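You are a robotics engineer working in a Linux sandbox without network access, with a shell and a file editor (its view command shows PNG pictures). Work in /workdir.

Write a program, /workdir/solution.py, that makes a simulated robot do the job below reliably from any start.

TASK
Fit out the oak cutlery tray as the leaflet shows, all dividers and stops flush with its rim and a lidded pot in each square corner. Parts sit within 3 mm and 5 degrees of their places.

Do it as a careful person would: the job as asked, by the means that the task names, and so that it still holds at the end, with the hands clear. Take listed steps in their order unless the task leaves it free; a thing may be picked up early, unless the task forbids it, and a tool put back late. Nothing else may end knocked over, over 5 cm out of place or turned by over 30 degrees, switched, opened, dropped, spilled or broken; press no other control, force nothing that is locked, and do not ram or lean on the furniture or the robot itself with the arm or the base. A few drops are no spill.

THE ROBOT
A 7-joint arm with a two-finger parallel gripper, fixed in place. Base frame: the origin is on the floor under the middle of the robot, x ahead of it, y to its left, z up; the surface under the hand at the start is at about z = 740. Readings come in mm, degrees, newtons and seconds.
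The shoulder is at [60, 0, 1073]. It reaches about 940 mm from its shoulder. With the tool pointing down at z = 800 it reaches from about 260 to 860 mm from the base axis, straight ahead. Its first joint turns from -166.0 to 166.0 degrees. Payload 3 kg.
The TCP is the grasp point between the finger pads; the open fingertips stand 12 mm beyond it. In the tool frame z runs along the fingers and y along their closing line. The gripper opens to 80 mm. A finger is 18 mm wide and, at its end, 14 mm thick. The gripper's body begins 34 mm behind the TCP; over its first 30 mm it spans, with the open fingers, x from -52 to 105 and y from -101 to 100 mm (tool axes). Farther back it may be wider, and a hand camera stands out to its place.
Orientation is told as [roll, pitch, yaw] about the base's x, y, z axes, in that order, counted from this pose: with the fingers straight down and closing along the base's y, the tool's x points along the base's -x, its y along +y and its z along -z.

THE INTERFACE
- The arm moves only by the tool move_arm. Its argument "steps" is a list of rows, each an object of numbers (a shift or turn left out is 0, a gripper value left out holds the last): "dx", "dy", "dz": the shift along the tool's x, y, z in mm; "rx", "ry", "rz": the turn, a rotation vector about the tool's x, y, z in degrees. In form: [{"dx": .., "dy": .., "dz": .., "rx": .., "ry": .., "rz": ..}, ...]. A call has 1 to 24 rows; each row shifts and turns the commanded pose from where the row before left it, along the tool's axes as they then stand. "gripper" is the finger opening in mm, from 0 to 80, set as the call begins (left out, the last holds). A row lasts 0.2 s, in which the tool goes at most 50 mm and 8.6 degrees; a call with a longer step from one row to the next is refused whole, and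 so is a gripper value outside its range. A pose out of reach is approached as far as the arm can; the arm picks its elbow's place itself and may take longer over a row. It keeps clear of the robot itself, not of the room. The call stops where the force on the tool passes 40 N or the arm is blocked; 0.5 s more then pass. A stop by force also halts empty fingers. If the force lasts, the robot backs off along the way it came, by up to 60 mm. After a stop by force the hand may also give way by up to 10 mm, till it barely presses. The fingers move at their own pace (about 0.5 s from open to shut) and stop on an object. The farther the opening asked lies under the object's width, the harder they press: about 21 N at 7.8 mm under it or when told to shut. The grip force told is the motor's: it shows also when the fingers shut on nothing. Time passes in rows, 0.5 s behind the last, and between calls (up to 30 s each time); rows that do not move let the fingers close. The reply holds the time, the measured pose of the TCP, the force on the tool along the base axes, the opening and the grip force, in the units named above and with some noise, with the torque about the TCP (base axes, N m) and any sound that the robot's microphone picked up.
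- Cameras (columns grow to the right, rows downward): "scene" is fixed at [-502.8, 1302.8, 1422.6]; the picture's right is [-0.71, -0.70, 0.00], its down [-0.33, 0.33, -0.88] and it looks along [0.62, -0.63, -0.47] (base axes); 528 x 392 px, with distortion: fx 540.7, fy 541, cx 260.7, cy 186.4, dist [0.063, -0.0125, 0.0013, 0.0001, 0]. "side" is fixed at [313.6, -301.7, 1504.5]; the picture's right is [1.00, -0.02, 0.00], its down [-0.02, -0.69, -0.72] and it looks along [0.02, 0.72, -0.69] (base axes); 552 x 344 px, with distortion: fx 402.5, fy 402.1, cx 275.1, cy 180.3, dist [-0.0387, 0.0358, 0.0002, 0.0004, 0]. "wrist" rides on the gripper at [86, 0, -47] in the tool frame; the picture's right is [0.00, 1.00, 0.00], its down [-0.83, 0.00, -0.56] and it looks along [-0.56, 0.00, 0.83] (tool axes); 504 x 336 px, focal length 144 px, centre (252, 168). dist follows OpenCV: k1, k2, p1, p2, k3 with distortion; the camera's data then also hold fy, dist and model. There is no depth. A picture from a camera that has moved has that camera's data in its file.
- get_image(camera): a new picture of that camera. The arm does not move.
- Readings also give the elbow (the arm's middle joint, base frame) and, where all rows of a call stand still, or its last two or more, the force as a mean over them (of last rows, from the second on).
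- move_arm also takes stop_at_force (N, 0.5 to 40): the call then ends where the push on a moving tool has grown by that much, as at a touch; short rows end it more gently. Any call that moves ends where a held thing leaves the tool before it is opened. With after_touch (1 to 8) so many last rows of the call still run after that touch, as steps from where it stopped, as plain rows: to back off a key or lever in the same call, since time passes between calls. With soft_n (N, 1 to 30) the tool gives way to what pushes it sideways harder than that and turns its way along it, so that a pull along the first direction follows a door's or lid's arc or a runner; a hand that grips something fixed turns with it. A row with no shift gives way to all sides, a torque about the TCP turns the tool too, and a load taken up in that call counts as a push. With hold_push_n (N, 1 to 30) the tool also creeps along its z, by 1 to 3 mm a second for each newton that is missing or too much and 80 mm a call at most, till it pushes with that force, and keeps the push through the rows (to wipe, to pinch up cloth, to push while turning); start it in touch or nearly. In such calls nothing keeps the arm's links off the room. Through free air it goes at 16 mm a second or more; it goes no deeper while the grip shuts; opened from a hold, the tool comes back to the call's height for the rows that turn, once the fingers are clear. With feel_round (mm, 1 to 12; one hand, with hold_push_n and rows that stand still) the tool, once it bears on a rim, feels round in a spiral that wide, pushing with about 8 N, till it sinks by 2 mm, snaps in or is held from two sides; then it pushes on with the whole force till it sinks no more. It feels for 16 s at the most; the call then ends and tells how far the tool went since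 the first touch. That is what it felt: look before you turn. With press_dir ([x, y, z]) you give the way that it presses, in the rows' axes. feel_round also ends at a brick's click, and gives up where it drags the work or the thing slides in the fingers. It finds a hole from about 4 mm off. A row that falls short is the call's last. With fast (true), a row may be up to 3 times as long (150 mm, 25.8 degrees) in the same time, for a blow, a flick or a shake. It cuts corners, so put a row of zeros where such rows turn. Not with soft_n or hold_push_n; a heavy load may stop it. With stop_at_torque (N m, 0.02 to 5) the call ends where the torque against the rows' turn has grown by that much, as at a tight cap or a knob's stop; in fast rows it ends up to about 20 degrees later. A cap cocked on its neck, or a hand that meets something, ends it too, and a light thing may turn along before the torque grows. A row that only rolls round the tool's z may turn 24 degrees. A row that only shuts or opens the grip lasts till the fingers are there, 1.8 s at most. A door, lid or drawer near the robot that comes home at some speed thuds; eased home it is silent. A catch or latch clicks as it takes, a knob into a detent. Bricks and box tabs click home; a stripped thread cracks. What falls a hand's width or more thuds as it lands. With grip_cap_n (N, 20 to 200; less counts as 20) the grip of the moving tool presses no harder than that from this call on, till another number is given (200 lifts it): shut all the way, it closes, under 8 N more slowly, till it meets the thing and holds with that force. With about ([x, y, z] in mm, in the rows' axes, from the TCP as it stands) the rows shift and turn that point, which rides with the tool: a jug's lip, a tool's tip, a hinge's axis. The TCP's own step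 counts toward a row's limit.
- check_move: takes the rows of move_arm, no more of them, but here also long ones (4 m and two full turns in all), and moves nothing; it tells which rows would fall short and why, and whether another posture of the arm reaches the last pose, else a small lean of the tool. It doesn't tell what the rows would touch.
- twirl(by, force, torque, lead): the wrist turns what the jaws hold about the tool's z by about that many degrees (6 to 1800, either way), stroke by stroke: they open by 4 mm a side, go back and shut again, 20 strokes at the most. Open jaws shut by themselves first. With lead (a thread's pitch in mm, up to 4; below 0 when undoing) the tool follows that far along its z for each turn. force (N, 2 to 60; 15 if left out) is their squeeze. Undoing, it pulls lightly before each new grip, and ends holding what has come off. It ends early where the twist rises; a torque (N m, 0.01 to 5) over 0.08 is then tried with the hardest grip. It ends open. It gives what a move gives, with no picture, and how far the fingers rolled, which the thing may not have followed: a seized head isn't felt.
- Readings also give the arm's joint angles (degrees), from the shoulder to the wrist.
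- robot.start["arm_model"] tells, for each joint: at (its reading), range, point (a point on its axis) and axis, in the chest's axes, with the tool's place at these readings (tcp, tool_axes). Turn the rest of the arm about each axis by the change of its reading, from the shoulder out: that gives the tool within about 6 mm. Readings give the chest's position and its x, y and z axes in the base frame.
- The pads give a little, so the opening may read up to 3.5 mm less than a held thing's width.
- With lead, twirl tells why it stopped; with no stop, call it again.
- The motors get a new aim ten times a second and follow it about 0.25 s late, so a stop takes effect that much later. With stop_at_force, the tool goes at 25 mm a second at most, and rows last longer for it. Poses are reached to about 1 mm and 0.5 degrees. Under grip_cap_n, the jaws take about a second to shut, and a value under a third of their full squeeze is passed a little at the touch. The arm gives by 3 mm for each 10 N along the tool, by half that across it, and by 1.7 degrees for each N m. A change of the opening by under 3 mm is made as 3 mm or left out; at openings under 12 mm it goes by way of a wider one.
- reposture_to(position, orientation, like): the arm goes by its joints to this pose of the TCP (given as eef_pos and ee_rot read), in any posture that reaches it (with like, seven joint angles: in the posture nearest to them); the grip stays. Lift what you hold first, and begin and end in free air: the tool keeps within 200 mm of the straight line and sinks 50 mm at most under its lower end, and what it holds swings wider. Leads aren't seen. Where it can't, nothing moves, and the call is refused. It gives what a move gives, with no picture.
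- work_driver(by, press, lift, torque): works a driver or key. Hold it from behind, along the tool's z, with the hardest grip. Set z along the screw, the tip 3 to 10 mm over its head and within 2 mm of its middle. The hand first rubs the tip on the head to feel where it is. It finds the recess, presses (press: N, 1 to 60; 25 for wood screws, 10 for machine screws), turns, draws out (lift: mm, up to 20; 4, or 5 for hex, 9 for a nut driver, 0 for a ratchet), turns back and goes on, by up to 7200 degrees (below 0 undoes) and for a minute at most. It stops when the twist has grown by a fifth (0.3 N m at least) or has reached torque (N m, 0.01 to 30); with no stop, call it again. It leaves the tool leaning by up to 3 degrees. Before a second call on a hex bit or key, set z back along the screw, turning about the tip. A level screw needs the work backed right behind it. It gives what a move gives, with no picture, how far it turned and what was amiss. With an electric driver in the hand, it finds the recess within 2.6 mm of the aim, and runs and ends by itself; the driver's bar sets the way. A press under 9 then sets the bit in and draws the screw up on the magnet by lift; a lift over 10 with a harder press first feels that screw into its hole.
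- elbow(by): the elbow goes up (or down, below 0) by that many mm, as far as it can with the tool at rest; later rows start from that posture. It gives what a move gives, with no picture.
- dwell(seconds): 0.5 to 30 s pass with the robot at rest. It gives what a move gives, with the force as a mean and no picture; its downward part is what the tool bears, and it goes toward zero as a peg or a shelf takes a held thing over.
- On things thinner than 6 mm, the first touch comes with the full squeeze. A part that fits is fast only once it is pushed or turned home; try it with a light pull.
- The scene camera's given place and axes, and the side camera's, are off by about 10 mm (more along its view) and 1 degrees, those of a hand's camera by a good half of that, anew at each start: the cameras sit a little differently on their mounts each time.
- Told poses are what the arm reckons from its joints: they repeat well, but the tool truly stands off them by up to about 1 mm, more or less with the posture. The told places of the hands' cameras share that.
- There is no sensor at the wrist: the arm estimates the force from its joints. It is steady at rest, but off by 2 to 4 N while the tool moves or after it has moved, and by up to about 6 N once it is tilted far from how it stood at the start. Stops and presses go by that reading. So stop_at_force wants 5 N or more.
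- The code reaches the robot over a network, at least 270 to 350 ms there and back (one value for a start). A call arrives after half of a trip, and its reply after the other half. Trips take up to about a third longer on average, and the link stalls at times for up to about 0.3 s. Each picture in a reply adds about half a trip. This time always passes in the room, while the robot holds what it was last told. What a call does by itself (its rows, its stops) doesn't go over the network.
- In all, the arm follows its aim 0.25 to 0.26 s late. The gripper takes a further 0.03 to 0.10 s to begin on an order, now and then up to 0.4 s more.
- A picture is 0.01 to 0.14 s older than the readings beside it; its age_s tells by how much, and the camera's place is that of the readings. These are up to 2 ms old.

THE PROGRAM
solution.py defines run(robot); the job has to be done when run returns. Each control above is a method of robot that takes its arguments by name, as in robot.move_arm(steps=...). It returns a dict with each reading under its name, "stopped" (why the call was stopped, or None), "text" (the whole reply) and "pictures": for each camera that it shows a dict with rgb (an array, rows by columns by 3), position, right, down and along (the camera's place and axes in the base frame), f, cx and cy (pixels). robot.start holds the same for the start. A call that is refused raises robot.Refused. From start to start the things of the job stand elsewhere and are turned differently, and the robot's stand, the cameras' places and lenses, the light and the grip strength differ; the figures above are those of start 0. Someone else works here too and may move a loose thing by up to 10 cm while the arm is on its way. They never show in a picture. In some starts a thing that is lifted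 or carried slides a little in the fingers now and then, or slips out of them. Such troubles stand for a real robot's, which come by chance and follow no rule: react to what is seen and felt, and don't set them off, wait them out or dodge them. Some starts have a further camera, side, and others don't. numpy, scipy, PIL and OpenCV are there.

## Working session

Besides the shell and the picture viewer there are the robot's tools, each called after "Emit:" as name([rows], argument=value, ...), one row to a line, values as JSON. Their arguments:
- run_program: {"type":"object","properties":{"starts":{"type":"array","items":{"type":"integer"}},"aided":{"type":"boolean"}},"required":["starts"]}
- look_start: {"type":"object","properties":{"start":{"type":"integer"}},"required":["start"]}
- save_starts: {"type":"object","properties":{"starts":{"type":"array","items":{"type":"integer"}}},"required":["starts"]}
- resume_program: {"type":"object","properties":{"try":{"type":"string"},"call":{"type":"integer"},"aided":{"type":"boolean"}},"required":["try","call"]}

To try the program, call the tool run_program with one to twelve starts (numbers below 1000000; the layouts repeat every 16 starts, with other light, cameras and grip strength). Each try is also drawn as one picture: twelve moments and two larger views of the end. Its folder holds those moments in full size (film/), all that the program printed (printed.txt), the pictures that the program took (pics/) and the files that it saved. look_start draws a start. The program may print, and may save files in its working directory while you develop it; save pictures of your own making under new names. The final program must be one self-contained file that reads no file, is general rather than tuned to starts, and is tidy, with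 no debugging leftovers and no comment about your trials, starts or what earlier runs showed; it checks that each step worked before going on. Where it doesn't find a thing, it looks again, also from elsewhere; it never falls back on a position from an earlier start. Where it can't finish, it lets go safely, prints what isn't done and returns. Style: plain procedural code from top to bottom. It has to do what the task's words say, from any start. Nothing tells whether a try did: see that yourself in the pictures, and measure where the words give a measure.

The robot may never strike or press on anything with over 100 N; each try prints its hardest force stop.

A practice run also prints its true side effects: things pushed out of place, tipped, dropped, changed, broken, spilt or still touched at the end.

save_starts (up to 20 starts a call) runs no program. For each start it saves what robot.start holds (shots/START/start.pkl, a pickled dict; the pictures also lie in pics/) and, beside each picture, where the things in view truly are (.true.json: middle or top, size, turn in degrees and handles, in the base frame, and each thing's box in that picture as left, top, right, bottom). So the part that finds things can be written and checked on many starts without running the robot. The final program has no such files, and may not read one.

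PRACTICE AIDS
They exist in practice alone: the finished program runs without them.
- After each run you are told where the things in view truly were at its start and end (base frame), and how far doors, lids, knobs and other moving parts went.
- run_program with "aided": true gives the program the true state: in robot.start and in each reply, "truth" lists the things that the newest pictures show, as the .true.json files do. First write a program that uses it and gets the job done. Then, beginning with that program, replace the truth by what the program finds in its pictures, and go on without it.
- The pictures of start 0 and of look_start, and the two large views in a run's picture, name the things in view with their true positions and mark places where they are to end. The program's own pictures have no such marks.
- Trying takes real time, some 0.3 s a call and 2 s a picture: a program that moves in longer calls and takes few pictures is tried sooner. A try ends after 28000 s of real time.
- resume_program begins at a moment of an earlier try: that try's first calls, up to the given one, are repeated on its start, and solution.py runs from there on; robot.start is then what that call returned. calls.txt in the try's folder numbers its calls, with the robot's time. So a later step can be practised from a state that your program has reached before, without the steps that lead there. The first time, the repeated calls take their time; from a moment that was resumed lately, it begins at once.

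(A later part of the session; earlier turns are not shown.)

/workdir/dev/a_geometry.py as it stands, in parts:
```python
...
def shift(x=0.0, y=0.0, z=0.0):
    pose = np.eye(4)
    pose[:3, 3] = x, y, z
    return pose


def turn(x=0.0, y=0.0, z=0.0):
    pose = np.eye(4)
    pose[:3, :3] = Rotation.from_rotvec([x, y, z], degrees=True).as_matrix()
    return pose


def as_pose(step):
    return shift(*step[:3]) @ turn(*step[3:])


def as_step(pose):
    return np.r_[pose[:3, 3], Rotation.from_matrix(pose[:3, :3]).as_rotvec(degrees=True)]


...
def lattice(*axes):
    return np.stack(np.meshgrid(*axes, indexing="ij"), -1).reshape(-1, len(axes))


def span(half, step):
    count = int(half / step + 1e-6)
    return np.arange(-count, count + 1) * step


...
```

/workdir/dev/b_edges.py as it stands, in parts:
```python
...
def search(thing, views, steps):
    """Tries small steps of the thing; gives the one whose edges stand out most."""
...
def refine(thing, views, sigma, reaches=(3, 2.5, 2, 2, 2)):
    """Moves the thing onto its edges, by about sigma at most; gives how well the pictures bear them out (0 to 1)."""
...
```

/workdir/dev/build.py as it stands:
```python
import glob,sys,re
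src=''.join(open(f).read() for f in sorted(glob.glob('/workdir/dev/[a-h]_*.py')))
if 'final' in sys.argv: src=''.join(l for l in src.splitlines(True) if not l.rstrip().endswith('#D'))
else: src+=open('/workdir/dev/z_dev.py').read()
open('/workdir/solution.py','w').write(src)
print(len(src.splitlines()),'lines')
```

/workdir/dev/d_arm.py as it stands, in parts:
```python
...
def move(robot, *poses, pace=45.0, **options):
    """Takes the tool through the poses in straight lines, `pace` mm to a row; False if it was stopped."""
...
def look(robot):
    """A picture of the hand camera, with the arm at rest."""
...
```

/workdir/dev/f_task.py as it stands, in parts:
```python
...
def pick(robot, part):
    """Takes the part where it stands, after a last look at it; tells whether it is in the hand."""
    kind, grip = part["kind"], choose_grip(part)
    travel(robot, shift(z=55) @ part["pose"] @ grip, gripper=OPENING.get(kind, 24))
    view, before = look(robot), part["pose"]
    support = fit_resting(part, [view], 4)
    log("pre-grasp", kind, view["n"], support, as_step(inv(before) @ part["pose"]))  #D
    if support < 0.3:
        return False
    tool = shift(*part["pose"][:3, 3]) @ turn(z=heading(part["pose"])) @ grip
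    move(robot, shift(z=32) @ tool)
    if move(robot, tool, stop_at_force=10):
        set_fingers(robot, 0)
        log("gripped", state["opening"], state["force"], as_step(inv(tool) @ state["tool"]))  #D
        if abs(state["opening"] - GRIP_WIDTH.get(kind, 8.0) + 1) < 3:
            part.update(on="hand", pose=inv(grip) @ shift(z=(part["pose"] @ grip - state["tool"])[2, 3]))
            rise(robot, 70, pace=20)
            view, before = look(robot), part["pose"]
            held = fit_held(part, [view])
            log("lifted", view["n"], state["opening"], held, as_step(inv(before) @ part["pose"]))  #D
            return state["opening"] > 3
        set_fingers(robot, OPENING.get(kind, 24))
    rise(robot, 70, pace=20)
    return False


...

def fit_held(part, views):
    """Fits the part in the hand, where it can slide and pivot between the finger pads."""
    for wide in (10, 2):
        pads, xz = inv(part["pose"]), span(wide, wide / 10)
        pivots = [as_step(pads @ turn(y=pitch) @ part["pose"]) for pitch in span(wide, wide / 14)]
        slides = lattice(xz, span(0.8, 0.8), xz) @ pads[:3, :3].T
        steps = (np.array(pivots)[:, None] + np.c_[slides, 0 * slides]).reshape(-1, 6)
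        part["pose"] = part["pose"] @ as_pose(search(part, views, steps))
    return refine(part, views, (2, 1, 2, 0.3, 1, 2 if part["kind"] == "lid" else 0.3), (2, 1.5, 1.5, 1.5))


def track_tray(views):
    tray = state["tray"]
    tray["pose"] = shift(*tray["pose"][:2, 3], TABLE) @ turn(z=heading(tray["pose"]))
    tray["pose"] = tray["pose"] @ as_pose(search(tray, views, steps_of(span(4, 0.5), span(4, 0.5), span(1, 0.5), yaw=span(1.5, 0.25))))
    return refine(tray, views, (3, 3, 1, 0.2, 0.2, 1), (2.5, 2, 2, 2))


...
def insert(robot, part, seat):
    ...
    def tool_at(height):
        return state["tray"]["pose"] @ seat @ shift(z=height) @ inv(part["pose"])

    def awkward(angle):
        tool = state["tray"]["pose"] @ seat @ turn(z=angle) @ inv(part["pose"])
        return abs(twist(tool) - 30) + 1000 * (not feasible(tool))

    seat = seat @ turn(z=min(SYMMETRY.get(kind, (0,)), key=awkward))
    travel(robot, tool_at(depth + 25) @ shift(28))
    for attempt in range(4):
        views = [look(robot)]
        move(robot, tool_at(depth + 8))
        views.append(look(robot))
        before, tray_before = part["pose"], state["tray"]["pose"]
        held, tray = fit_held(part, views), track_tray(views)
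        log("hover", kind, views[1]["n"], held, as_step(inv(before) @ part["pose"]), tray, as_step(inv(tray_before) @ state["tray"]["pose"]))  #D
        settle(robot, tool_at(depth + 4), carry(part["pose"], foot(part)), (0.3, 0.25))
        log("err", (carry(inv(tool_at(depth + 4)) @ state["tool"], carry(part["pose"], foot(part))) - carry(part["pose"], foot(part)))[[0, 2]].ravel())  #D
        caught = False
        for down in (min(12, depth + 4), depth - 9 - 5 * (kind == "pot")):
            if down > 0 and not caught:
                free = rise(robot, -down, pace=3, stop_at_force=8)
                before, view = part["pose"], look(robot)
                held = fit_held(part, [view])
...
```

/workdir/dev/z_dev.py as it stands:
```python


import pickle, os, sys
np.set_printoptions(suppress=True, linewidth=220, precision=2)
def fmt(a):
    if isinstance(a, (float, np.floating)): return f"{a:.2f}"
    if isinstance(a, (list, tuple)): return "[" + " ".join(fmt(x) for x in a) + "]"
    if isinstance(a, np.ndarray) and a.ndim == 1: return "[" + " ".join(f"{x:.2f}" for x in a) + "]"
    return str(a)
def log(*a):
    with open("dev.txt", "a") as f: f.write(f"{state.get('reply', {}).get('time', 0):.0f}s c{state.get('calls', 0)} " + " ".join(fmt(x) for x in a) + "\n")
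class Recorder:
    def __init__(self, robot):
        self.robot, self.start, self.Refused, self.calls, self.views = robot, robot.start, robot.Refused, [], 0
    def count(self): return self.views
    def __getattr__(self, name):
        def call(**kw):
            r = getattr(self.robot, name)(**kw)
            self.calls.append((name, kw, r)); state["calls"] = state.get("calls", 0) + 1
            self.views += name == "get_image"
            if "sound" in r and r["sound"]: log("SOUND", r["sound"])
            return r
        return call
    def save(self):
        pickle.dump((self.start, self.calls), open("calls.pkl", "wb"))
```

```bash
cd /workdir/dev; python3 - <<'E'
s=open('f_task.py').read()
old=s[s.index('def fit_held'):s.index('def track_tray')]
new='''def fit_held(part, views, lengthwise=1.0):
    """Fits the part in the hand. It is taken to have slid or pivoted far only where the pictures clearly say so."""
    start, fits = part["pose"], []
    for widths, favour in (((0.7,), 0.04), ((10, 2), 0.0)):
        part["pose"] = start
        for wide in widths:
            pads, reach = inv(part["pose"]), span(wide, wide / 10)
            pivots = [as_step(pads @ turn(y=pitch) @ part["pose"]) for pitch in span(wide, wide / 14)]
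            slides = lattice(np.unique(reach * lengthwise), span(0.8 * lengthwise, 0.4), reach) @ pads[:3, :3].T
            steps = (np.array(pivots)[:, None] + np.c_[slides, 0 * slides]).reshape(-1, 6)
            part["pose"] = part["pose"] @ as_pose(search(part, views, steps))
        sigma = (0.1 + lengthwise, 1, 2, 0.3, 1, 2 if part["kind"] == "lid" else 0.3)
        fits.append((refine(part, views, sigma, (2, 1.5, 1.5, 1.5)) + favour, part["pose"]))
    log("   fits", [(s, as_step(inv(start) @ p)[[0, 2, 4]]) for s, p in fits])  #D
    support, part["pose"] = max(fits, key=lambda fit: fit[0])
    return support


'''
s=s.replace(old,new)
s=s.replace('held = fit_held(part, [view])\n                slipped','held = fit_held(part, [view], 0.0)\n                slipped')
s=s.replace('''        views = [look(robot)]
        move(robot, tool_at(depth + 8))
        views.append(look(robot))
''','''        views = [look(robot)]
        for pose in (tool_at(depth + 20) @ shift(12, 12), tool_at(depth + 14)):
            move(robot, pose)
            views.append(look(robot))
''').replace('views[1]["n"]','views[-1]["n"]')
open('f_task.py','w').write(s)
E
python3 build.py
```

```text
967 lines
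```

Emit:
run_program(starts=[0,1,3,5,6,7], aided=true)

```text
start 0: the program ran to its end; ended at 610 s after 389 calls; force stops 0; side effects: none; picture: runs/012_start0/film.png
truly, at the start (base frame, mm): cross divider middle [457.0, 351.0, 766.0], turned 45.0 degrees; housed divider middle [52.0, 714.0, 766.0], turned -45.0 degrees; plain divider middle [118.0, 648.0, 766.0], turned -45.0 degrees; plain divider middle [19.0, 747.0, 766.0], turned -45.0 degrees; housed divider middle [85.0, 681.0, 766.0], turned -45.0 degrees; lane stop middle [403.0, 191.0, 766.0], turned -45.0 degrees; walnut pot middle [566.0, 276.0, 768.0], turned 7.0 degrees; pot lid middle [481.0, 216.0, 753.0], turned -37.0 degrees; lane stop middle [470.0, 124.0, 766.0], turned -45.0 degrees; walnut pot middle [677.0, 246.0, 768.0], turned 94.0 degrees; pot lid middle [579.0, 114.0, 753.0], turned 126.0 degrees; oak cutlery tray middle [286.0, 499.0, 765.0], turned -45.0 degrees
truly, at the end (base frame, mm): cross divider middle [335.0, 547.0, 768.0], turned 135.0 degrees; housed divider middle [217.0, 568.0, 768.0], turned -45.0 degrees; plain divider middle [263.0, 522.0, 768.0], turned -45.0 degrees; plain divider middle [309.0, 475.0, 768.0], turned -45.0 degrees; housed divider middle [356.0, 429.0, 768.0], turned -45.0 degrees; lane stop middle [168.0, 567.0, 768.0], turned -45.0 degrees; walnut pot middle [556.0, 289.0, 768.0], turned 13.0 degrees; pot lid middle [481.0, 216.0, 753.0], turned -37.0 degrees; lane stop middle [355.0, 380.0, 768.0], turned 135.0 degrees; walnut pot middle [677.0, 246.0, 768.0], turned 94.0 degrees; pot lid middle [579.0, 114.0, 753.0], turned 126.0 degrees; oak cutlery tray middle [286.0, 498.0, 765.0], turned -45.0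 degrees; leaflet middle [500.0, 763.0, 873.0], turned -62.0 degrees

start 1: the program ran to its end; ended at 428 s after 294 calls; force stops 1, the hardest at 41 N; side effects: insert lane2 is still touched; picture: runs/012_start1/film.png
truly, at the start (base frame, mm): cross divider middle [671.0, -175.0, 766.0], turned 0.0 degrees; housed divider middle [642.0, 368.0, 766.0], turned -90.0 degrees; plain divider middle [642.0, 275.0, 766.0], turned -90.0 degrees; plain divider middle [642.0, 415.0, 766.0], turned -90.0 degrees; housed divider middle [642.0, 322.0, 766.0], turned -90.0 degrees; lane stop middle [520.0, -250.0, 766.0], turned -90.0 degrees; walnut pot middle [810.0, -367.0, 768.0], turned -56.0 degrees; pot lid middle [545.0, -440.0, 753.0], turned -35.0 degrees; lane stop middle [520.0, -345.0, 766.0], turned -90.0 degrees; walnut pot middle [704.0, -287.0, 768.0], turned -40.0 degrees; pot lid middle [715.0, -390.0, 753.0], turned 140.0 degrees
truly, at the end (base frame, mm): cross divider middle [677.0, 43.0, 773.0], turned 90.0 degrees; housed divider middle [642.0, 368.0, 766.0], turned -90.0 degrees; plain divider middle [629.0, 82.0, 837.0], turned -90.0 degrees; plain divider middle [642.0, 415.0, 766.0], turned -90.0 degrees; housed divider middle [642.0, 322.0, 766.0], turned -90.0 degrees; lane stop middle [520.0, -250.0, 766.0], turned -90.0 degrees; walnut pot middle [810.0, -367.0, 768.0], turned -56.0 degrees; pot lid middle [545.0, -440.0, 753.0], turned -35.0 degrees; lane stop middle [520.0, -345.0, 766.0], turned -90.0 degrees; walnut pot middle [704.0, -287.0, 768.0], turned -40.0 degrees; pot lid middle [715.0, -390.0, 753.0], turned 140.0 degrees; oak cutlery tray middle [656.0, 50.0, 765.0], turned -90.0 degrees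; leaflet middle [983.0, -25.0, 873.0], turned -81.0 degrees

start 3: the program ran to its end; ended at 745 s after 465 calls; force stops 0; side effects: none; picture: runs/012_start3/film.png
truly, at the start (base frame, mm): cross divider middle [528.0, 421.0, 766.0], turned 45.0 degrees; housed divider middle [123.0, 785.0, 766.0], turned -45.0 degrees; plain divider middle [189.0, 719.0, 766.0], turned -45.0 degrees; plain divider middle [90.0, 818.0, 766.0], turned -45.0 degrees; housed divider middle [156.0, 752.0, 766.0], turned -45.0 degrees; lane stop middle [474.0, 262.0, 766.0], turned -45.0 degrees; walnut pot middle [647.0, 297.0, 768.0], turned -78.0 degrees; pot lid middle [578.0, 369.0, 753.0], turned -23.0 degrees; lane stop middle [541.0, 194.0, 766.0], turned -45.0 degrees; walnut pot middle [719.0, 367.0, 768.0], turned -116.0 degrees; pot lid middle [689.0, 172.0, 753.0], turned -23.0 degrees; oak cutlery tray middle [357.0, 569.0, 765.0], turned -45.0 degrees
truly, at the end (base frame, mm): cross divider middle [405.0, 618.0, 768.0], turned 135.0 degrees; housed divider middle [288.0, 639.0, 768.0], turned -45.0 degrees; plain divider middle [334.0, 593.0, 768.0], turned -45.0 degrees; plain divider middle [380.0, 547.0, 768.0], turned -45.0 degrees; housed divider middle [426.0, 500.0, 768.0], turned -45.0 degrees; lane stop middle [239.0, 639.0, 768.0], turned 135.0 degrees; walnut pot middle [335.0, 733.0, 774.0], turned 45.0 degrees; pot lid middle [335.0, 733.0, 808.0], turned -45.0 degrees; lane stop middle [425.0, 452.0, 768.0], turned 135.0 degrees; walnut pot middle [522.0, 549.0, 774.0], turned -135.0 degrees; pot lid middle [522.0, 548.0, 808.0], turned 135.0 degrees; oak cutlery tray middle [357.0, 570.0, 765.0], turned -45.0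 degrees; leaflet middle [606.0, 769.0, 873.0], turned -39.0 degrees

start 5: the program ran to its end; ended at 154 s after 78 calls; force stops 0; side effects: none; picture: runs/012_start5/film.png
truly, at the start (base frame, mm): cross divider middle [457.0, 421.0, 766.0], turned 45.0 degrees; housed divider middle [52.0, 785.0, 766.0], turned -45.0 degrees; plain divider middle [118.0, 719.0, 766.0], turned -45.0 degrees; plain divider middle [19.0, 818.0, 766.0], turned -45.0 degrees; housed divider middle [85.0, 752.0, 766.0], turned -45.0 degrees; lane stop middle [403.0, 262.0, 766.0], turned -45.0 degrees; walnut pot middle [552.0, 351.0, 768.0], turned 88.0 degrees; pot lid middle [508.0, 242.0, 753.0], turned -69.0 degrees; lane stop middle [470.0, 194.0, 766.0], turned -45.0 degrees; walnut pot middle [670.0, 383.0, 768.0], turned 175.0 degrees; pot lid middle [635.0, 191.0, 753.0], turned -34.0 degrees; oak cutlery tray middle [286.0, 569.0, 765.0], turned -45.0 degrees
truly, at the end (base frame, mm): cross divider middle [456.0, 422.0, 766.0], turned 45.0 degrees; housed divider middle [52.0, 785.0, 766.0], turned -45.0 degrees; plain divider middle [118.0, 719.0, 766.0], turned -45.0 degrees; plain divider middle [19.0, 818.0, 766.0], turned -45.0 degrees; housed divider middle [85.0, 752.0, 766.0], turned -45.0 degrees; lane stop middle [403.0, 262.0, 766.0], turned -45.0 degrees; walnut pot middle [552.0, 351.0, 768.0], turned 88.0 degrees; pot lid middle [508.0, 242.0, 753.0], turned -69.0 degrees; lane stop middle [470.0, 194.0, 766.0], turned -45.0 degrees; walnut pot middle [670.0, 383.0, 768.0], turned 175.0 degrees; pot lid middle [635.0, 191.0, 753.0], turned -34.0 degrees; oak cutlery tray middle [286.0, 569.0, 765.0], turned -45.0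 degrees; leaflet middle [519.0, 830.0, 873.0], turned -46.0 degrees

start 6: the program ran to its end; ended at 733 s after 486 calls; force stops 0; side effects: none; picture: runs/012_start6/film.png
truly, at the start (base frame, mm): cross divider middle [671.0, -75.0, 766.0], turned 0.0 degrees; housed divider middle [642.0, 468.0, 766.0], turned -90.0 degrees; plain divider middle [642.0, 375.0, 766.0], turned -90.0 degrees; plain divider middle [642.0, 515.0, 766.0], turned -90.0 degrees; housed divider middle [642.0, 422.0, 766.0], turned -90.0 degrees; lane stop middle [520.0, -150.0, 766.0], turned -90.0 degrees; walnut pot middle [706.0, -153.0, 768.0], turned 173.0 degrees; pot lid middle [608.0, -174.0, 753.0], turned -124.0 degrees; lane stop middle [520.0, -245.0, 766.0], turned -90.0 degrees; walnut pot middle [813.0, -260.0, 768.0], turned 52.0 degrees; pot lid middle [556.0, -372.0, 753.0], turned 27.0 degrees
truly, at the end (base frame, mm): cross divider middle [724.0, 150.0, 768.0], turned 90.0 degrees; housed divider middle [656.0, 248.0, 768.0], turned -90.0 degrees; plain divider middle [656.0, 183.0, 768.0], turned -90.0 degrees; plain divider middle [656.0, 117.0, 768.0], turned -90.0 degrees; housed divider middle [656.0, 51.0, 768.0], turned -90.0 degrees; lane stop middle [621.0, 282.0, 768.0], turned -90.0 degrees; walnut pot middle [757.0, 281.0, 774.0], turned -90.0 degrees; pot lid middle [757.0, 281.0, 808.0], turned -90.0 degrees; lane stop middle [621.0, 18.0, 768.0], turned 90.0 degrees; walnut pot middle [758.0, 20.0, 774.0], turned 0.0 degrees; pot lid middle [758.0, 20.0, 808.0], turned -180.0 degrees; oak cutlery tray middle [656.0, 150.0, 765.0], turned -90.0 degrees; leaflet middle [996.0, 173.0, 873.0], turned -91.0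 degrees

start 7: the program ran to its end; ended at 155 s after 78 calls; force stops 0; side effects: none; picture: runs/012_start7/film.png
truly, at the start (base frame, mm): cross divider middle [457.0, 351.0, 766.0], turned 45.0 degrees; housed divider middle [52.0, 714.0, 766.0], turned -45.0 degrees; plain divider middle [118.0, 648.0, 766.0], turned -45.0 degrees; plain divider middle [19.0, 747.0, 766.0], turned -45.0 degrees; housed divider middle [85.0, 681.0, 766.0], turned -45.0 degrees; lane stop middle [403.0, 191.0, 766.0], turned -45.0 degrees; walnut pot middle [530.0, 339.0, 768.0], turned 5.0 degrees; pot lid middle [471.0, 229.0, 753.0], turned 159.0 degrees; lane stop middle [470.0, 124.0, 766.0], turned -45.0 degrees; walnut pot middle [639.0, 438.0, 768.0], turned 40.0 degrees; pot lid middle [623.0, 186.0, 753.0], turned -6.0 degrees; oak cutlery tray middle [286.0, 499.0, 765.0], turned -45.0 degrees
truly, at the end (base frame, mm): cross divider middle [456.0, 351.0, 766.0], turned 45.0 degrees; housed divider middle [52.0, 714.0, 766.0], turned -45.0 degrees; plain divider middle [118.0, 648.0, 766.0], turned -45.0 degrees; plain divider middle [19.0, 747.0, 766.0], turned -45.0 degrees; housed divider middle [85.0, 681.0, 766.0], turned -45.0 degrees; lane stop middle [403.0, 191.0, 766.0], turned -45.0 degrees; walnut pot middle [530.0, 339.0, 768.0], turned 5.0 degrees; pot lid middle [471.0, 229.0, 753.0], turned 159.0 degrees; lane stop middle [470.0, 124.0, 766.0], turned -45.0 degrees; walnut pot middle [639.0, 438.0, 768.0], turned 40.0 degrees; pot lid middle [623.0, 186.0, 753.0], turned -6.0 degrees; oak cutlery tray middle [286.0, 499.0, 765.0], turned -45.0 degrees; leaflet middle [533.0, 729.0, 873.0], turned -57.0 degrees
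```

```bash
cd /workdir/runs; for s in 5 7; do echo == $s; tail -8 012_start$s/dev.txt; done; echo == 0; tail -12 012_start0/dev.txt; echo == 1; tail -n +12 012_start1/dev.txt | cut -c1-200
```

```text
== 5
129s c69 lid [[0.27 0.47 0.58 388 -74] [0.25 0.45 0.77 514 -21] [0.00 0.42 0.00 -150 308] [0.00 0.32 0.00 -572 -205]]
129s c69 [[tray 0] [cross 90] [right 90] [left 90] [plain 90] [plain 90] [pot 43] [pot 40] [stop 0] [stop 1] [lid 65] [lid 11]]
129s c69 grips [4 5]
145s c72 pre-grasp cross 23 0.46 [-0.07 0.42 -0.47 -0.09 0.00 -0.05]
151s c75 gripped 8.00 [0.60 -0.90 1.70] [-0.57 0.26 -0.45 0.00 -0.10 0.02]
151s c76 stopped: stopped in row 4: the held thing left the tool; the commanded pose is now the measured one [0.70 -0.30 -0.60] [456.70 421.90 836.10]
153s c78    fits [[0.35 [0.43 0.26 0.73]] [0.19 [18.12 -8.93 -10.73]]]
153s c78 lifted 24 0.00 0.35 [0.43 0.87 0.26 0.02 0.73 0.24]
== 7
131s c69 lid [[0.34 0.54 0.66 460 16] [0.16 0.56 0.34 322 -59] [0.00 0.45 0.00 -127 325] [0.00 0.32 0.00 -201 86]]
131s c69 [[tray 0] [cross 90] [left 90] [right 90] [plain 90] [plain 90] [pot 85] [pot -40] [stop 0] [stop 0] [lid 39] [lid 24]]
131s c69 grips [4 5]
146s c72 pre-grasp cross 23 0.54 [-0.38 0.06 -0.37 -0.12 -0.05 0.02]
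151s c75 gripped 8.20 [0.00 -1.30 1.30] [0.28 1.09 0.23 -0.20 -0.20 -0.09]
151s c76 stopped: stopped in row 4: the held thing left the tool; the commanded pose is now the measured one [-1.10 0.60 -1.20] [456.60 350.90 839.30]
154s c78    fits [[0.34 [-0.26 -0.76 -0.93]] [0.37 [17.85 -8.54 -10.51]]]
154s c78 lifted 24 0.00 0.37 [17.85 -0.58 -8.54 0.33 -10.51 0.06]
== 0
583s c369    fits [[0.21 [1.10 0.19 -0.83]] [0.27 [5.04 -11.55 -2.47]]]
583s c369 hover pot 91 0.27 [5.04 -1.03 -11.55 -0.11 -2.47 0.18] 0.55 [-0.69 0.29 -0.59 -0.28 0.01 0.23]
587s c370 settle 0 [0.18 0.24 0.42]
587s c370 err [0.18 0.24 0.40 0.18 0.22 0.42]
590s c373    fits [[0.25 [0.32 1.57 -0.09]] [0.29 [5.78 8.94 -5.20]]]
590s c373 down 92 True [0.40 -0.90 1.20] 0.29 [5.78 -0.31 8.94 0.10 -5.20 0.05] 11.74
600s c383    fits [[0.26 [2.26 0.28 -1.51]] [0.23 [0.97 -8.43 9.38]]]
600s c383 hover pot 95 0.26 [2.26 -0.91 0.28 -0.04 -1.51 -0.04] 0.61 [-0.03 0.06 -0.38 -0.04 0.12 0.03]
604s c384 settle 0 [0.24 0.15 0.71]
604s c384 err [0.23 0.15 0.66 0.24 0.10 0.60]
607s c387    fits [[0.19 [0.46 0.81 -0.38]] [0.20 [-0.94 5.39 2.22]]]
607s c387 down 96 True [0.90 -1.50 1.50] 0.20 [-0.94 0.32 5.39 -0.04 2.22 -0.00] 6.27
== 1
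128s c69 lid [[0.30 0.50 0.80 440 60] [0.16 0.42 0.42 490 -110] [0.00 0.23 0.00 -202 85] [-0.00 0.16 0.00 -382 -50]]
128s c69 [[tray 0] [cross 90] [plain 90] [right 90] [left 90] [plain 90] [pot 50] [pot 33] [stop 0] [stop 1] [lid 50] [lid 55]]
128s c69 grips [4 1005]
144s c72 pre-grasp cross 23 0.45 [-0.59 -0.12 -0.89 -0.02 -0.01 -0.04]
150s c75 gripped 8.10 [-0.70 2.10 1.20] [0.74 -0.74 -0.45 0.00 -0.10 0.20]
153s c78    fits [[0.57 [0.56 -0.17 -0.05]] [0.53 [0.57 -0.18 -0.04]]]
153s c78 lifted 24 8.10 0.57 [0.56 -0.06 -0.17 0.15 -0.05 -0.02]
162s c85 stopped: stopped in row 1: the held thing left the tool; the commanded pose is now the measured one [1.20 -0.40 0.20] [711.00 37.90 842.40]
165s c87    fits [[0.26 [-0.65 -0.73 1.02]] [0.22 [0.05 0.06 -0.12]]]
165s c87 hover cross 27 0.26 [-0.65 0.13 -0.73 0.25 1.02 -0.05] 0.49 [0.15 0.34 -0.11 -0.19 0.13 0.06]
174s c92 settle 2 [0.28 0.22 0.49]
174s c92 err [-0.27 -0.22 0.49 -0.28 -0.15 -0.06]
174s c93 stopped: stopped in row 4: the force on the tool changed by as much as was asked; the commanded pose now lies on the row's line, as far along as the tool got [1.20 0.30 1.60] [724.10 49.00 82
177s c95    fits [[0.19 [0.40 -0.56 -0.98]] [0.19 [-3.53 11.24 5.24]]]
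177s c95 down 28 False [1.10 0.70 0.60] 0.19 [-3.53 -0.22 11.24 0.04 5.24 -0.19] 26.32
186s c105    fits [[0.19 [0.60 -0.04 0.10]] [0.00 [-9.01 11.08 3.71]]]
186s c105 hover cross 31 0.19 [0.60 0.82 -0.04 0.02 0.10 0.02] 0.47 [0.15 -0.15 0.19 0.09 -0.09 -0.09]
198s c114 stopped: stopped in row 3: the force on the tool passed its limit at 41 N (the readings are from after the stop); the commanded pose is now the measured one [1.80 1.40 -1.30] [726.80 50.00 8
224s c134 settle 14 [0.36 0.21 0.48]
224s c134 err [0.36 0.16 0.48 0.34 -0.21 0.21]
227s c137    fits [[0.20 [-0.42 0.60 0.89]] [0.17 [-1.58 -7.83 7.23]]]
227s c137 down 32 True [0.30 -1.20 -2.10] 0.20 [-0.42 0.21 0.60 -0.15 0.89 0.20] 3.18
232s c140    fits [[0.20 [0.35 -0.77 -0.72]] [0.15 [-1.87 -9.66 7.90]]]
232s c140 down 33 True [-0.60 0.40 0.20] 0.20 [0.35 0.39 -0.77 -0.01 -0.72 0.29] 2.85
237s c144 seated 34 0.48 0.10 [0.23 0.31 0.31 -0.03 -0.46 0.04]
237s c144 grips [11]
244s c147 pre-grasp plain 35 0.59 [-0.17 -0.04 -0.07 0.00 -0.04 0.21]
250s c150 gripped 8.10 [1.10 1.70 -0.20] [0.89 -0.54 0.47 -0.20 -0.10 0.04]
253s c153    fits [[0.55 [0.34 1.76 -0.43]] [0.52 [0.31 2.07 -0.51]]]
253s c153 lifted 36 8.10 0.55 [0.34 -0.16 1.76 -0.04 -0.43 -0.01]
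264s c162    fits [[0.61 [-0.25 -0.66 0.31]] [0.57 [-0.25 -0.61 0.30]]]
264s c162 hover plain 39 0.61 [-0.25 -0.22 -0.66 0.03 0.31 -0.11] 0.42 [-0.22 -0.38 0.13 0.17 0.05 -0.01]
292s c183 settle 10 [0.42 0.38 0.66]
292s c183 err [0.42 0.03 -0.65 0.42 -0.38 0.06]
295s c186    fits [[0.64 [-0.27 -0.86 0.45]] [0.61 [0.20 0.58 -0.16]]]
295s c186 down 40 True [0.10 1.80 -1.40] 0.64 [-0.27 0.07 -0.86 0.10 0.45 -0.00] 1.93
295s c187 stopped: stopped in row 6: the force on the tool changed by as much as was asked; the commanded pose now lies on the row's line, as far along as the tool got [0.60 1.30 -0.10] [590.20 82.40 
299s c189    fits [[0.63 [0.36 1.32 -0.63]] [0.61 [0.61 2.16 -0.99]]]
299s c189 down 41 False [0.10 0.90 0.90] 0.63 [0.36 0.04 1.32 -0.08 -0.63 0.05] 2.81
309s c199    fits [[0.60 [-0.16 -0.61 0.26]] [0.56 [-0.13 -0.46 0.20]]]
309s c199 hover plain 44 0.60 [-0.16 -0.10 -0.61 0.03 0.26 -0.06] 0.42 [-0.24 0.02 0.01 -0.01 -0.02 -0.03]
315s c202 settle 1 [0.22 0.26 0.40]
315s c202 err [0.22 0.12 0.29 0.22 0.26 0.40]
318s c205    fits [[0.60 [0.40 0.35 -0.81]] [0.58 [0.93 2.12 -1.57]]]
318s c205 down 45 True [-2.80 1.90 1.80] 0.60 [0.40 -0.09 0.35 -0.03 -0.81 -0.03] 2.25
318s c206 stopped: stopped in row 8: the force on the tool changed by as much as was asked; the commanded pose now lies on the row's line, as far along as the tool got [1.50 2.50 -1.50] [589.60 82.80 
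322s c208    fits [[0.42 [0.42 -2.48 -0.34]] [0.61 [3.13 8.59 -6.08]]]
322s c208 down 46 False [0.10 1.10 -0.40] 0.61 [3.13 0.19 8.59 0.03 -6.08 0.08] 22.86
333s c218    fits [[0.60 [-0.26 -1.49 0.50]] [0.56 [-0.24 -1.39 0.46]]]
333s c218 hover plain 49 0.60 [-0.26 0.05 -1.49 -0.02 0.50 0.04] 0.44 [0.20 1.13 -0.09 -0.03 0.05 -0.02]
375s c251 settle 16 [0.28 0.45 0.48]
375s c251 err [-0.28 -0.45 0.44 -0.28 0.06 0.48]
378s c254    fits [[0.62 [0.26 1.20 -0.33]] [0.58 [0.80 3.00 -1.09]]]
378s c254 down 50 True [2.60 1.30 -0.20] 0.62 [0.26 0.09 1.20 0.07 -0.33 0.02] 2.00
378s c255 stopped: stopped in row 5: the force on the tool changed by as much as was asked; the commanded pose now lies on the row's line, as far along as the tool got [0.90 0.40 0.50] [591.40 82.50 8
382s c257    fits [[0.61 [0.30 1.31 -0.83]] [0.56 [0.02 0.27 -0.34]]]
382s c257 down 51 False [0.80 0.40 0.30] 0.61 [0.30 0.06 1.31 0.05 -0.83 0.01] 3.28
392s c267    fits [[0.60 [-0.67 -2.35 1.26]] [0.55 [-0.67 -2.36 1.26]]]
392s c267 hover plain 54 0.60 [-0.67 -0.16 -2.35 -0.14 1.26 -0.03] 0.47 [0.01 0.23 0.11 0.01 0.02 -0.02]
418s c286 settle 9 [0.36 0.29 0.78]
418s c286 err [0.35 -0.29 0.22 0.29 -0.03 0.76]
421s c289    fits [[0.62 [0.27 0.69 -0.27]] [0.58 [0.34 1.10 -0.40]]]
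421s c289 down 55 True [1.70 0.60 -1.00] 0.62 [0.27 0.14 0.69 0.15 -0.27 0.02] 1.35
421s c290 stopped: stopped in row 6: the force on the tool changed by as much as was asked; the commanded pose now lies on the row's line, as far along as the tool got [2.40 2.70 -0.30] [591.30 82.60 
425s c292    fits [[0.59 [0.37 1.44 -0.67]] [0.54 [0.38 1.56 -0.72]]]
425s c292 down 56 False [0.70 2.90 1.00] 0.59 [0.37 0.08 1.44 0.07 -0.67 0.00] 3.04
```

```bash
cd /workdir/runs; for s in 3 6; do echo == $s; tail -n +12 012_start$s/dev.txt | grep -v -e ' err ' -e grips -e fits | cut -c1-170; done
```

```text
== 3
132s c69 lid [[0.36 0.56 0.58 516 -46] [0.29 0.57 0.44 297 15] [0.00 0.33 0.00 -576 -205] [0.00 0.44 0.00 -87 254]]
132s c69 [[tray 0] [cross 90] [left 90] [right 90] [plain 90] [plain 90] [pot 19] [pot 58] [stop 0] [stop 0] [lid 22] [lid 22]]
147s c72 pre-grasp cross 23 0.62 [-0.25 0.18 -0.23 -0.00 -0.02 -0.03]
153s c75 gripped 8.10 [1.50 -0.60 -1.60] [0.20 0.50 -0.42 -0.20 -0.10 -0.22]
156s c78 lifted 24 8.10 0.75 [-0.01 0.13 0.00 0.03 0.19 -0.04]
169s c87 hover cross 27 0.66 [-0.01 0.01 0.03 0.00 -0.03 0.01] 0.66 [0.09 0.17 0.20 -0.01 0.06 0.01]
186s c98 settle 5 [0.06 0.31 0.09]
189s c101 down 28 True [-2.80 0.50 -3.00] 0.61 [0.01 0.00 0.00 0.02 -0.00 -0.01] 0.00
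195s c104 down 29 True [-0.80 0.60 -3.20] 0.67 [0.03 0.01 0.03 -0.01 -0.05 0.02] 0.18
200s c108 seated 30 0.68 0.50 [0.06 -0.15 -1.15 0.04 -0.01 0.15]
208s c111 pre-grasp plain 31 0.59 [-0.02 0.29 -0.06 0.01 -0.01 0.26]
213s c114 gripped 8.10 [-1.50 0.40 -2.60] [-0.15 0.47 -0.76 -0.00 0.10 0.21]
216s c117 lifted 32 8.10 0.81 [-0.10 0.07 0.65 -0.04 -0.15 -0.02]
228s c126 hover plain 35 0.80 [-0.01 -0.03 -0.13 0.02 0.06 -0.02] 0.57 [0.23 0.00 -0.23 0.00 -0.04 -0.04]
236s c131 settle 2 [0.08 0.23 0.08]
239s c134 down 36 True [-0.90 -0.90 -2.50] 0.81 [0.16 0.05 0.68 0.01 -0.21 0.02] 1.17
244s c137 down 37 True [-1.10 0.20 -1.40] 0.82 [0.28 -0.03 1.06 0.03 -0.43 -0.03] 2.08
250s c141 seated 38 0.53 0.80 [-0.16 0.32 -0.67 -0.02 -0.13 0.04]
256s c144 pre-grasp plain 39 0.57 [-0.06 0.24 -0.03 0.01 0.01 0.20]
262s c147 gripped 8.10 [-1.60 -0.90 -1.60] [-0.69 0.12 -0.15 -0.20 0.20 0.09]
265s c150 lifted 40 8.10 0.80 [-0.75 0.13 0.75 -0.03 -0.23 0.01]
277s c159 hover plain 43 0.77 [-0.09 -0.09 0.34 0.00 0.03 -0.06] 0.57 [-0.13 0.04 0.17 0.02 0.04 0.02]
283s c162 settle 1 [0.28 0.23 0.17]
286s c165 down 44 True [-0.80 0.70 -3.30] 0.78 [0.16 0.01 0.28 -0.00 -0.11 0.01] 0.54
292s c168 down 45 True [-1.00 0.80 -1.30] 0.81 [0.28 0.01 1.03 0.02 -0.42 0.00] 2.01
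297s c172 seated 46 0.59 0.78 [-0.02 0.33 -1.37 -0.02 0.07 -0.09]
303s c175 pre-grasp left 47 0.61 [-0.04 -0.27 -0.05 -0.02 -0.02 -0.04]
309s c178 gripped 8.10 [0.80 0.70 -2.40] [-0.63 0.14 -1.04 0.10 0.10 -0.00]
312s c181 lifted 48 8.10 0.77 [-0.77 0.07 0.58 0.03 -0.16 -0.04]
323s c190 hover left 51 0.71 [-0.16 -0.00 -0.02 -0.03 0.10 0.01] 0.56 [0.36 -0.45 -0.09 0.01 -0.17 -0.06]
337s c199 settle 4 [0.08 0.23 0.40]
340s c202 down 52 True [-1.20 0.30 -1.80] 0.75 [0.16 -0.20 0.60 -0.01 -0.16 -0.09] 0.96
346s c205 down 53 True [0.10 -0.80 -2.60] 0.78 [0.39 0.07 1.24 0.01 -0.59 0.03] 2.64
351s c209 seated 54 0.57 0.67 [0.63 0.21 -2.97 -0.03 0.18 -0.03]
356s c212 pre-grasp right 55 0.65 [-0.14 0.21 -0.00 -0.01 0.01 0.05]
362s c215 gripped 8.10 [-1.30 1.50 1.60] [-0.00 0.21 -0.88 -0.40 0.10 0.16]
365s c218 lifted 56 8.10 0.76 [0.06 0.14 0.05 0.04 0.05 -0.01]
378s c227 hover right 59 0.73 [-0.12 0.14 0.27 0.06 0.01 0.04] 0.58 [-0.27 -0.13 0.33 -0.08 0.05 0.05]
391s c236 settle 4 [0.09 0.13 0.54]
394s c239 down 60 True [-1.40 1.70 -1.60] 0.75 [0.28 -0.09 0.97 -0.03 -0.39 -0.03] 1.88
399s c242 down 61 True [-0.70 -0.20 0.00] 0.78 [0.28 0.04 1.03 -0.00 -0.42 0.02] 2.00
405s c246 seated 62 0.58 0.70 [0.37 -0.34 -3.18 0.05 0.55 -0.17]
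412s c249 pre-grasp stop 63 0.67 [0.67 0.10 0.08 0.01 0.00 -0.26]
417s c252 gripped 8.10 [-0.20 0.90 -1.30] [0.20 0.41 0.04 -0.10 0.10 0.08]
420s c255 lifted 64 8.10 0.84 [-0.09 0.14 0.67 0.02 -0.04 -0.05]
437s c265 hover stop 67 0.77 [-0.30 -0.01 0.12 0.02 0.09 0.00] 0.64 [0.26 -0.10 0.23 0.24 -0.13 -0.02]
448s c272 settle 3 [0.08 0.16 0.46]
451s c275 down 68 True [-0.80 0.50 0.10] 0.75 [0.08 -0.03 -0.03 -0.03 -0.05 0.01] 0.07
456s c278 down 69 True [-1.30 3.30 -2.50] 0.78 [0.21 0.01 -0.10 -0.00 -0.24 0.00] 0.24
462s c282 seated 70 0.59 0.59 [-0.26 0.27 -4.24 -0.02 -0.11 -0.04]
471s c286 pre-grasp stop 71 0.77 [1.05 0.18 0.04 0.01 0.00 -0.24]
477s c289 gripped 8.10 [-1.90 0.10 -0.80] [0.60 0.86 0.86 0.10 0.20 0.15]
480s c292 lifted 72 8.10 0.86 [0.38 0.15 0.49 0.05 -0.79 -0.04]
497s c302 hover stop 75 0.71 [-0.19 -0.00 0.49 -0.02 -0.24 0.04] 0.63 [0.23 0.44 -0.20 0.03 -0.01 0.02]
510s c311 settle 4 [0.15 0.24 0.33]
513s c314 down 76 True [-0.70 2.70 -0.50] 0.76 [-0.19 -0.03 -0.26 -0.03 0.35 -0.02] 0.46
519s c317 down 77 True [-1.50 0.10 -1.50] 0.80 [0.35 0.01 -0.09 0.02 -1.23 -0.01] 0.78
524s c321 seated 78 0.59 0.49 [-0.17 -0.05 -2.44 0.01 -0.05 0.63]
533s c325 pre-grasp pot 79 0.70 [0.27 -0.42 -0.33 -0.02 -0.01 0.04]
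539s c328 gripped 55.10 [-2.30 0.40 -1.50] [0.33 1.06 0.50 0.00 0.20 -0.01]
542s c331 lifted 80 55.10 0.73 [0.63 -0.02 0.41 -0.17 -0.29 0.06]
556s c340 hover pot 83 0.68 [-0.04 -0.09 0.01 -0.11 -0.03 -0.08] 0.66 [-0.09 -0.30 -0.44 0.29 -0.13 -0.16]
565s c345 settle 2 [0.14 0.13 0.25]
568s c348 down 84 True [-2.40 0.00 -0.80] 0.68 [0.19 -0.01 -0.05 -0.03 -0.07 -0.11] 0.10
573s c351 down 85 True [1.10 0.10 -1.30] 0.69 [0.16 -0.01 -0.06 0.08 -0.05 0.16] 0.12
579s c355 seated 86 0.71 0.73 [0.30 0.50 2.28 -0.03 -2.13 -0.06]
586s c358 pre-grasp pot 87 0.65 [0.28 -0.09 -0.15 0.07 0.01 0.07]
592s c361 gripped 55.10 [-1.20 1.00 -1.20] [0.30 0.01 -0.98 -0.20 -0.10 0.10]
595s c364 lifted 88 55.10 0.70 [0.14 -0.41 0.49 -0.35 -0.27 -0.07]
607s c373 hover pot 91 0.65 [-0.08 -0.03 -0.01 -0.01 0.06 0.11] 0.60 [0.31 -0.13 0.37 -0.00 -0.03 -0.10]
616s c378 settle 2 [0.15 0.17 0.59]
619s c381 down 92 True [-0.70 0.10 -0.20] 0.64 [-0.01 0.13 -0.03 0.06 -0.01 0.02] 0.07
624s c384 down 93 True [-0.80 1.60 -0.50] 0.66 [-0.01 -0.13 0.03 -0.05 0.06 -0.02] 0.09
629s c388 seated 94 0.66 0.62 [0.17 0.62 1.00 0.15 0.16 -0.18]
636s c391 pre-grasp lid 95 0.61 [0.67 0.51 -0.35 -0.04 0.00 0.63]
642s c394 gripped 12.50 [0.10 0.20 -1.40] [-0.70 -1.04 -0.68 0.00 0.00 -0.14]
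645s c397 lifted 96 12.50 0.67 [-0.38 0.07 -0.00 0.18 -0.21 -0.03]
657s c406 hover lid 99 0.66 [0.52 -0.36 0.29 -0.26 0.55 0.44] 0.62 [-0.48 -0.60 1.08 -0.08 -0.07 -0.10]
673s c417 settle 5 [0.15 0.14 0.39]
676s c420 down 100 True [-1.30 0.30 -0.50] 0.64 [0.58 -1.25 0.83 -2.37 -2.40 0.49] 3.16
682s c424 seated 101 0.66 0.66 [0.50 -0.59 0.25 -0.26 2.04 -0.08]
690s c427 pre-grasp lid 102 0.59 [0.80 -0.37 -0.43 0.01 0.01 0.39]
695s c430 gripped 12.80 [0.50 0.70 -2.50] [-0.27 1.08 -1.97 0.00 0.00 -0.22]
698s c433 lifted 103 12.80 0.67 [0.45 0.15 0.36 0.42 -0.33 -0.23]
714s c443 hover lid 106 0.61 [-0.44 0.37 0.37 0.01 0.08 -0.04] 0.54 [0.24 0.01 0.93 -0.14 0.17 -0.03]
735s c458 settle 7 [0.24 0.06 0.65]
738s c461 down 107 True [0.50 0.60 -1.90] 0.67 [-0.18 -0.10 0.11 0.35 0.22 0.04] 0.39
744s c465 seated 108 0.58 0.64 [-0.37 0.12 0.15 -0.03 -1.09 0.11]
== 6
127s c69 lid [[0.33 0.53 0.55 522 -99] [0.33 0.53 0.51 324 -47] [0.00 0.47 0.00 -153 301] [0.00 0.34 0.00 -192 85]]
127s c69 [[tray 0] [cross 90] [right 90] [left 90] [plain 90] [plain 90] [pot 83] [pot 52] [stop 0] [stop 0] [lid 27] [lid 56]]
143s c72 pre-grasp cross 23 0.58 [0.30 0.16 -0.15 -0.07 -0.07 0.09]
148s c75 gripped 8.00 [-1.60 -1.50 0.50] [0.62 0.77 -0.14 0.10 0.20 -0.06]
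151s c78 lifted 24 8.00 0.83 [-0.23 0.22 0.33 0.11 -0.12 -0.01]
163s c87 hover cross 27 0.71 [-0.03 0.12 -0.01 0.13 0.02 0.02] 0.66 [0.26 0.02 0.15 0.02 0.05 0.05]
189s c106 settle 9 [0.34 0.37 1.01]
192s c109 down 28 True [-1.00 -0.80 -0.20] 0.72 [-0.03 0.09 -0.01 0.12 0.05 0.00] 0.16
197s c112 down 29 True [-0.90 -0.60 -1.20] 0.72 [-0.05 -0.01 0.03 0.00 0.01 -0.01] 0.05
202s c116 seated 30 0.67 0.47 [0.01 -0.02 0.07 -0.01 0.11 -0.05]
209s c119 pre-grasp plain 31 0.63 [-0.37 -0.06 -0.11 0.01 -0.05 -0.06]
214s c122 gripped 8.00 [-0.60 -0.60 0.80] [-0.49 -0.37 0.87 -0.00 -0.10 -0.20]
217s c125 lifted 32 8.00 0.75 [-0.42 0.28 0.51 0.13 0.06 0.03]
228s c134 hover plain 35 0.74 [-0.07 -0.07 0.18 -0.03 -0.01 -0.03] 0.60 [-0.51 -0.19 0.30 0.08 -0.04 -0.03]
239s c141 settle 3 [0.13 0.30 0.55]
242s c144 down 36 True [-0.40 -0.10 -0.20] 0.75 [-0.09 -0.00 0.14 -0.05 0.04 0.00] 0.23
247s c147 down 37 True [-0.80 -0.40 1.10] 0.80 [0.12 0.02 0.46 0.03 -0.20 -0.01] 0.93
252s c151 seated 38 0.60 0.76 [-0.24 0.08 0.12 -0.01 -0.00 0.05]
258s c154 pre-grasp plain 39 0.64 [-0.19 0.18 -0.08 -0.00 -0.05 0.13]
264s c157 gripped 8.00 [-0.90 -0.60 -0.40] [-0.11 -0.26 0.18 -0.10 -0.10 0.15]
267s c160 lifted 40 8.00 0.80 [-0.37 0.26 0.83 0.15 -0.02 0.02]
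279s c169 hover plain 43 0.74 [-0.10 0.08 0.08 0.03 0.03 0.01] 0.59 [-0.04 0.07 0.20 0.03 0.03 0.04]
282s c170 settle 0 [0.01 0.19 1.30]
285s c173 down 44 True [-0.80 -1.10 0.10] 0.75 [-0.15 -0.04 -0.10 -0.06 0.10 -0.00] 0.33
290s c176 down 45 True [-0.80 -0.40 -0.10] 0.82 [0.14 -0.07 0.35 -0.04 -0.15 -0.01] 0.71
295s c180 seated 46 0.60 0.81 [0.11 -0.31 -0.52 -0.13 -0.29 0.08]
301s c183 pre-grasp left 47 0.64 [-0.15 0.14 -0.16 0.01 -0.07 -0.15]
307s c186 gripped 8.00 [-0.90 0.30 0.40] [0.36 0.26 -0.52 0.00 0.20 -0.24]
310s c189 lifted 48 8.00 0.77 [0.09 0.22 1.31 0.10 -0.44 0.02]
320s c198 hover left 51 0.72 [-0.05 0.17 -0.58 0.04 0.24 0.07] 0.61 [-0.02 0.14 0.14 0.00 -0.10 -0.05]
329s c203 settle 2 [0.27 0.18 0.34]
332s c206 down 52 True [-0.30 -1.10 -1.00] 0.71 [0.08 -0.01 0.07 -0.03 -0.03 0.01] 0.15
337s c209 down 53 True [-0.70 -1.10 -0.10] 0.81 [0.13 -0.08 0.72 0.02 -0.27 -0.06] 1.35
342s c213 seated 54 0.59 0.64 [1.09 -0.76 -4.17 -0.23 -0.68 0.19]
347s c216 pre-grasp right 55 0.75 [-0.14 -0.03 -0.09 0.01 -0.06 -0.04]
352s c219 gripped 8.00 [-0.70 -0.10 0.00] [0.04 0.17 -0.56 0.00 0.10 -0.31]
355s c222 lifted 56 8.00 0.77 [-0.23 0.23 1.04 0.09 -0.33 0.01]
366s c231 hover right 59 0.77 [-0.13 0.04 0.00 0.05 0.06 -0.00] 0.61 [-0.16 -0.35 0.13 0.07 0.08 0.04]
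380s c240 settle 4 [0.05 0.25 0.69]
383s c243 down 60 True [0.10 -0.90 0.00] 0.76 [-0.15 -0.06 -0.30 -0.07 0.25 -0.01] 0.90
388s c246 down 61 True [-0.90 -1.10 0.10] 0.79 [0.11 -0.01 0.04 -0.01 -0.06 -0.00] 0.18
393s c250 seated 62 0.57 0.65 [0.56 -0.35 -1.54 0.04 0.35 0.07]
400s c253 pre-grasp stop 63 0.71 [-0.20 -0.07 -0.02 0.04 -0.01 0.02]
405s c256 gripped 8.00 [-0.50 -0.70 0.50] [0.02 0.03 -0.50 0.00 0.00 -0.09]
408s c259 lifted 64 8.00 0.73 [0.63 -0.13 0.66 0.01 0.23 -0.04]
420s c268 hover stop 67 0.66 [-0.05 0.05 -0.03 0.07 -0.01 -0.00] 0.62 [0.27 -0.04 -0.17 0.11 -0.06 0.01]
426s c271 settle 1 [0.31 0.01 0.69]
429s c274 down 68 True [-0.60 -1.50 0.10] 0.65 [-0.03 -0.00 -0.01 0.00 0.01 -0.08] 0.02
434s c277 down 69 True [0.90 -0.90 0.50] 0.50 [-0.04 0.03 -0.01 -0.00 0.03 -0.02] 0.03
439s c281 seated 70 0.69 0.58 [0.03 -0.47 -1.69 0.03 -0.15 0.26]
449s c285 pre-grasp stop 71 0.74 [-0.10 0.09 0.10 0.03 0.00 -0.71]
454s c288 gripped 8.00 [-0.40 0.00 0.50] [-0.19 0.08 -0.37 0.00 0.00 0.11]
457s c291 lifted 72 8.00 0.69 [-0.41 0.18 0.60 -0.00 0.00 -0.03]
473s c301 hover stop 75 0.68 [0.30 -0.02 0.00 0.01 0.08 0.04] 0.61 [0.07 -0.49 -0.14 0.14 0.01 -0.03]
481s c306 settle 2 [0.33 0.22 0.13]
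484s c309 down 76 True [-0.30 -1.30 1.30] 0.65 [0.03 0.00 -0.06 0.00 0.03 0.01] 0.07
489s c312 down 77 True [0.10 -1.00 0.40] 0.71 [0.03 0.00 0.04 0.02 -0.07 -0.03] 0.07
494s c316 seated 78 0.63 0.58 [0.21 0.30 2.74 -0.09 -0.91 -0.88]
501s c319 pre-grasp pot 79 0.71 [0.39 -0.10 -0.26 -0.02 -0.02 -0.18]
506s c322 gripped 55.20 [-0.30 -1.50 0.80] [0.22 -0.08 -0.08 -0.30 0.10 0.17]
509s c325 lifted 80 55.20 0.66 [-0.36 -0.03 0.88 -0.19 -0.20 0.23]
522s c334 hover pot 83 0.71 [-0.07 -0.03 -0.00 -0.09 0.05 -0.08] 0.65 [0.37 -0.94 0.30 0.16 -0.22 -0.48]
545s c351 settle 8 [0.36 0.30 0.20]
548s c354 down 84 True [-0.30 -1.10 0.30] 0.71 [0.07 0.01 -0.02 0.02 -0.02 -0.05] 0.04
553s c357 down 85 True [0.50 -1.20 0.70] 0.70 [0.07 0.01 0.01 -0.01 -0.06 -0.02] 0.04
558s c361 seated 86 0.69 0.68 [0.46 -0.27 1.88 0.09 -2.61 -0.15]
565s c364 pre-grasp pot 87 0.71 [0.10 0.23 -0.49 -0.03 -0.03 0.13]
571s c367 gripped 55.20 [-0.30 -1.10 0.00] [0.85 0.75 -0.60 0.10 0.00 0.28]
574s c370 lifted 88 55.20 0.68 [-0.37 0.99 0.50 0.13 0.29 -0.08]
586s c379 hover pot 91 0.67 [-0.04 -0.07 -0.01 -0.03 0.04 0.01] 0.67 [0.52 0.33 -0.11 0.08 0.24 0.08]
604s c392 settle 6 [0.31 0.03 0.35]
607s c395 down 92 True [0.00 -0.40 1.00] 0.66 [0.02 0.04 -0.03 0.01 -0.03 0.01] 0.05
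612s c398 down 93 True [0.00 -0.20 1.40] 0.66 [0.03 -0.10 0.03 -0.03 -0.05 -0.02] 0.07
617s c402 seated 94 0.73 0.61 [0.24 -0.63 1.58 0.02 0.51 -0.04]
623s c405 pre-grasp lid 95 0.56 [-0.05 0.37 0.00 0.00 0.05 0.41]
628s c408 gripped 12.50 [-0.10 -0.60 1.50] [0.91 -0.25 -0.78 0.00 -0.10 0.08]
631s c411 lifted 96 12.50 0.57 [0.56 0.73 0.20 0.09 0.02 -0.07]
643s c420 hover lid 99 0.58 [0.05 -0.06 0.02 0.11 -0.36 -0.40] 0.67 [-0.16 0.10 0.45 -0.05 0.11 -0.07]
658s c431 settle 5 [0.01 0.10 0.47]
660s c434 down 100 True [-0.90 -1.90 1.10] 0.48 [-0.65 -1.29 -3.22 -1.48 1.89 -0.61] 4.88
671s c444 hover lid 103 0.56 [0.66 1.32 3.19 2.02 -2.12 0.97] 0.66 [0.08 0.20 -0.07 -0.02 0.04 0.01]
681s c451 settle 3 [0.06 0.10 0.77]
684s c454 down 104 True [-1.50 0.10 0.60] 0.54 [0.16 0.27 -0.16 0.45 -0.39 0.29] 0.57
689s c458 seated 105 0.66 0.65 [-1.09 -1.06 2.73 0.28 0.74 0.44]
698s c462 pre-grasp lid 106 0.62 [0.36 -0.05 0.22 -0.01 0.01 0.03]
703s c465 gripped 12.70 [-1.60 -0.10 0.90] [0.40 0.67 -1.37 0.20 -0.10 0.04]
706s c468 lifted 107 12.70 0.62 [0.06 0.31 0.76 -0.11 -0.04 -0.13]
721s c478 hover lid 110 0.58 [-2.43 0.60 3.62 -0.28 -0.08 -0.07] 0.62 [0.33 -0.11 0.56 -0.06 0.10 -0.05]
724s c479 settle 0 [0.17 0.09 1.39]
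727s c482 down 111 True [-0.50 -0.70 5.60] 0.61 [-0.20 -0.27 -1.13 -0.00 2.01 -0.19] 2.12
732s c486 seated 112 0.63 0.68 [0.66 -1.05 2.89 -0.25 1.04 0.10]
```

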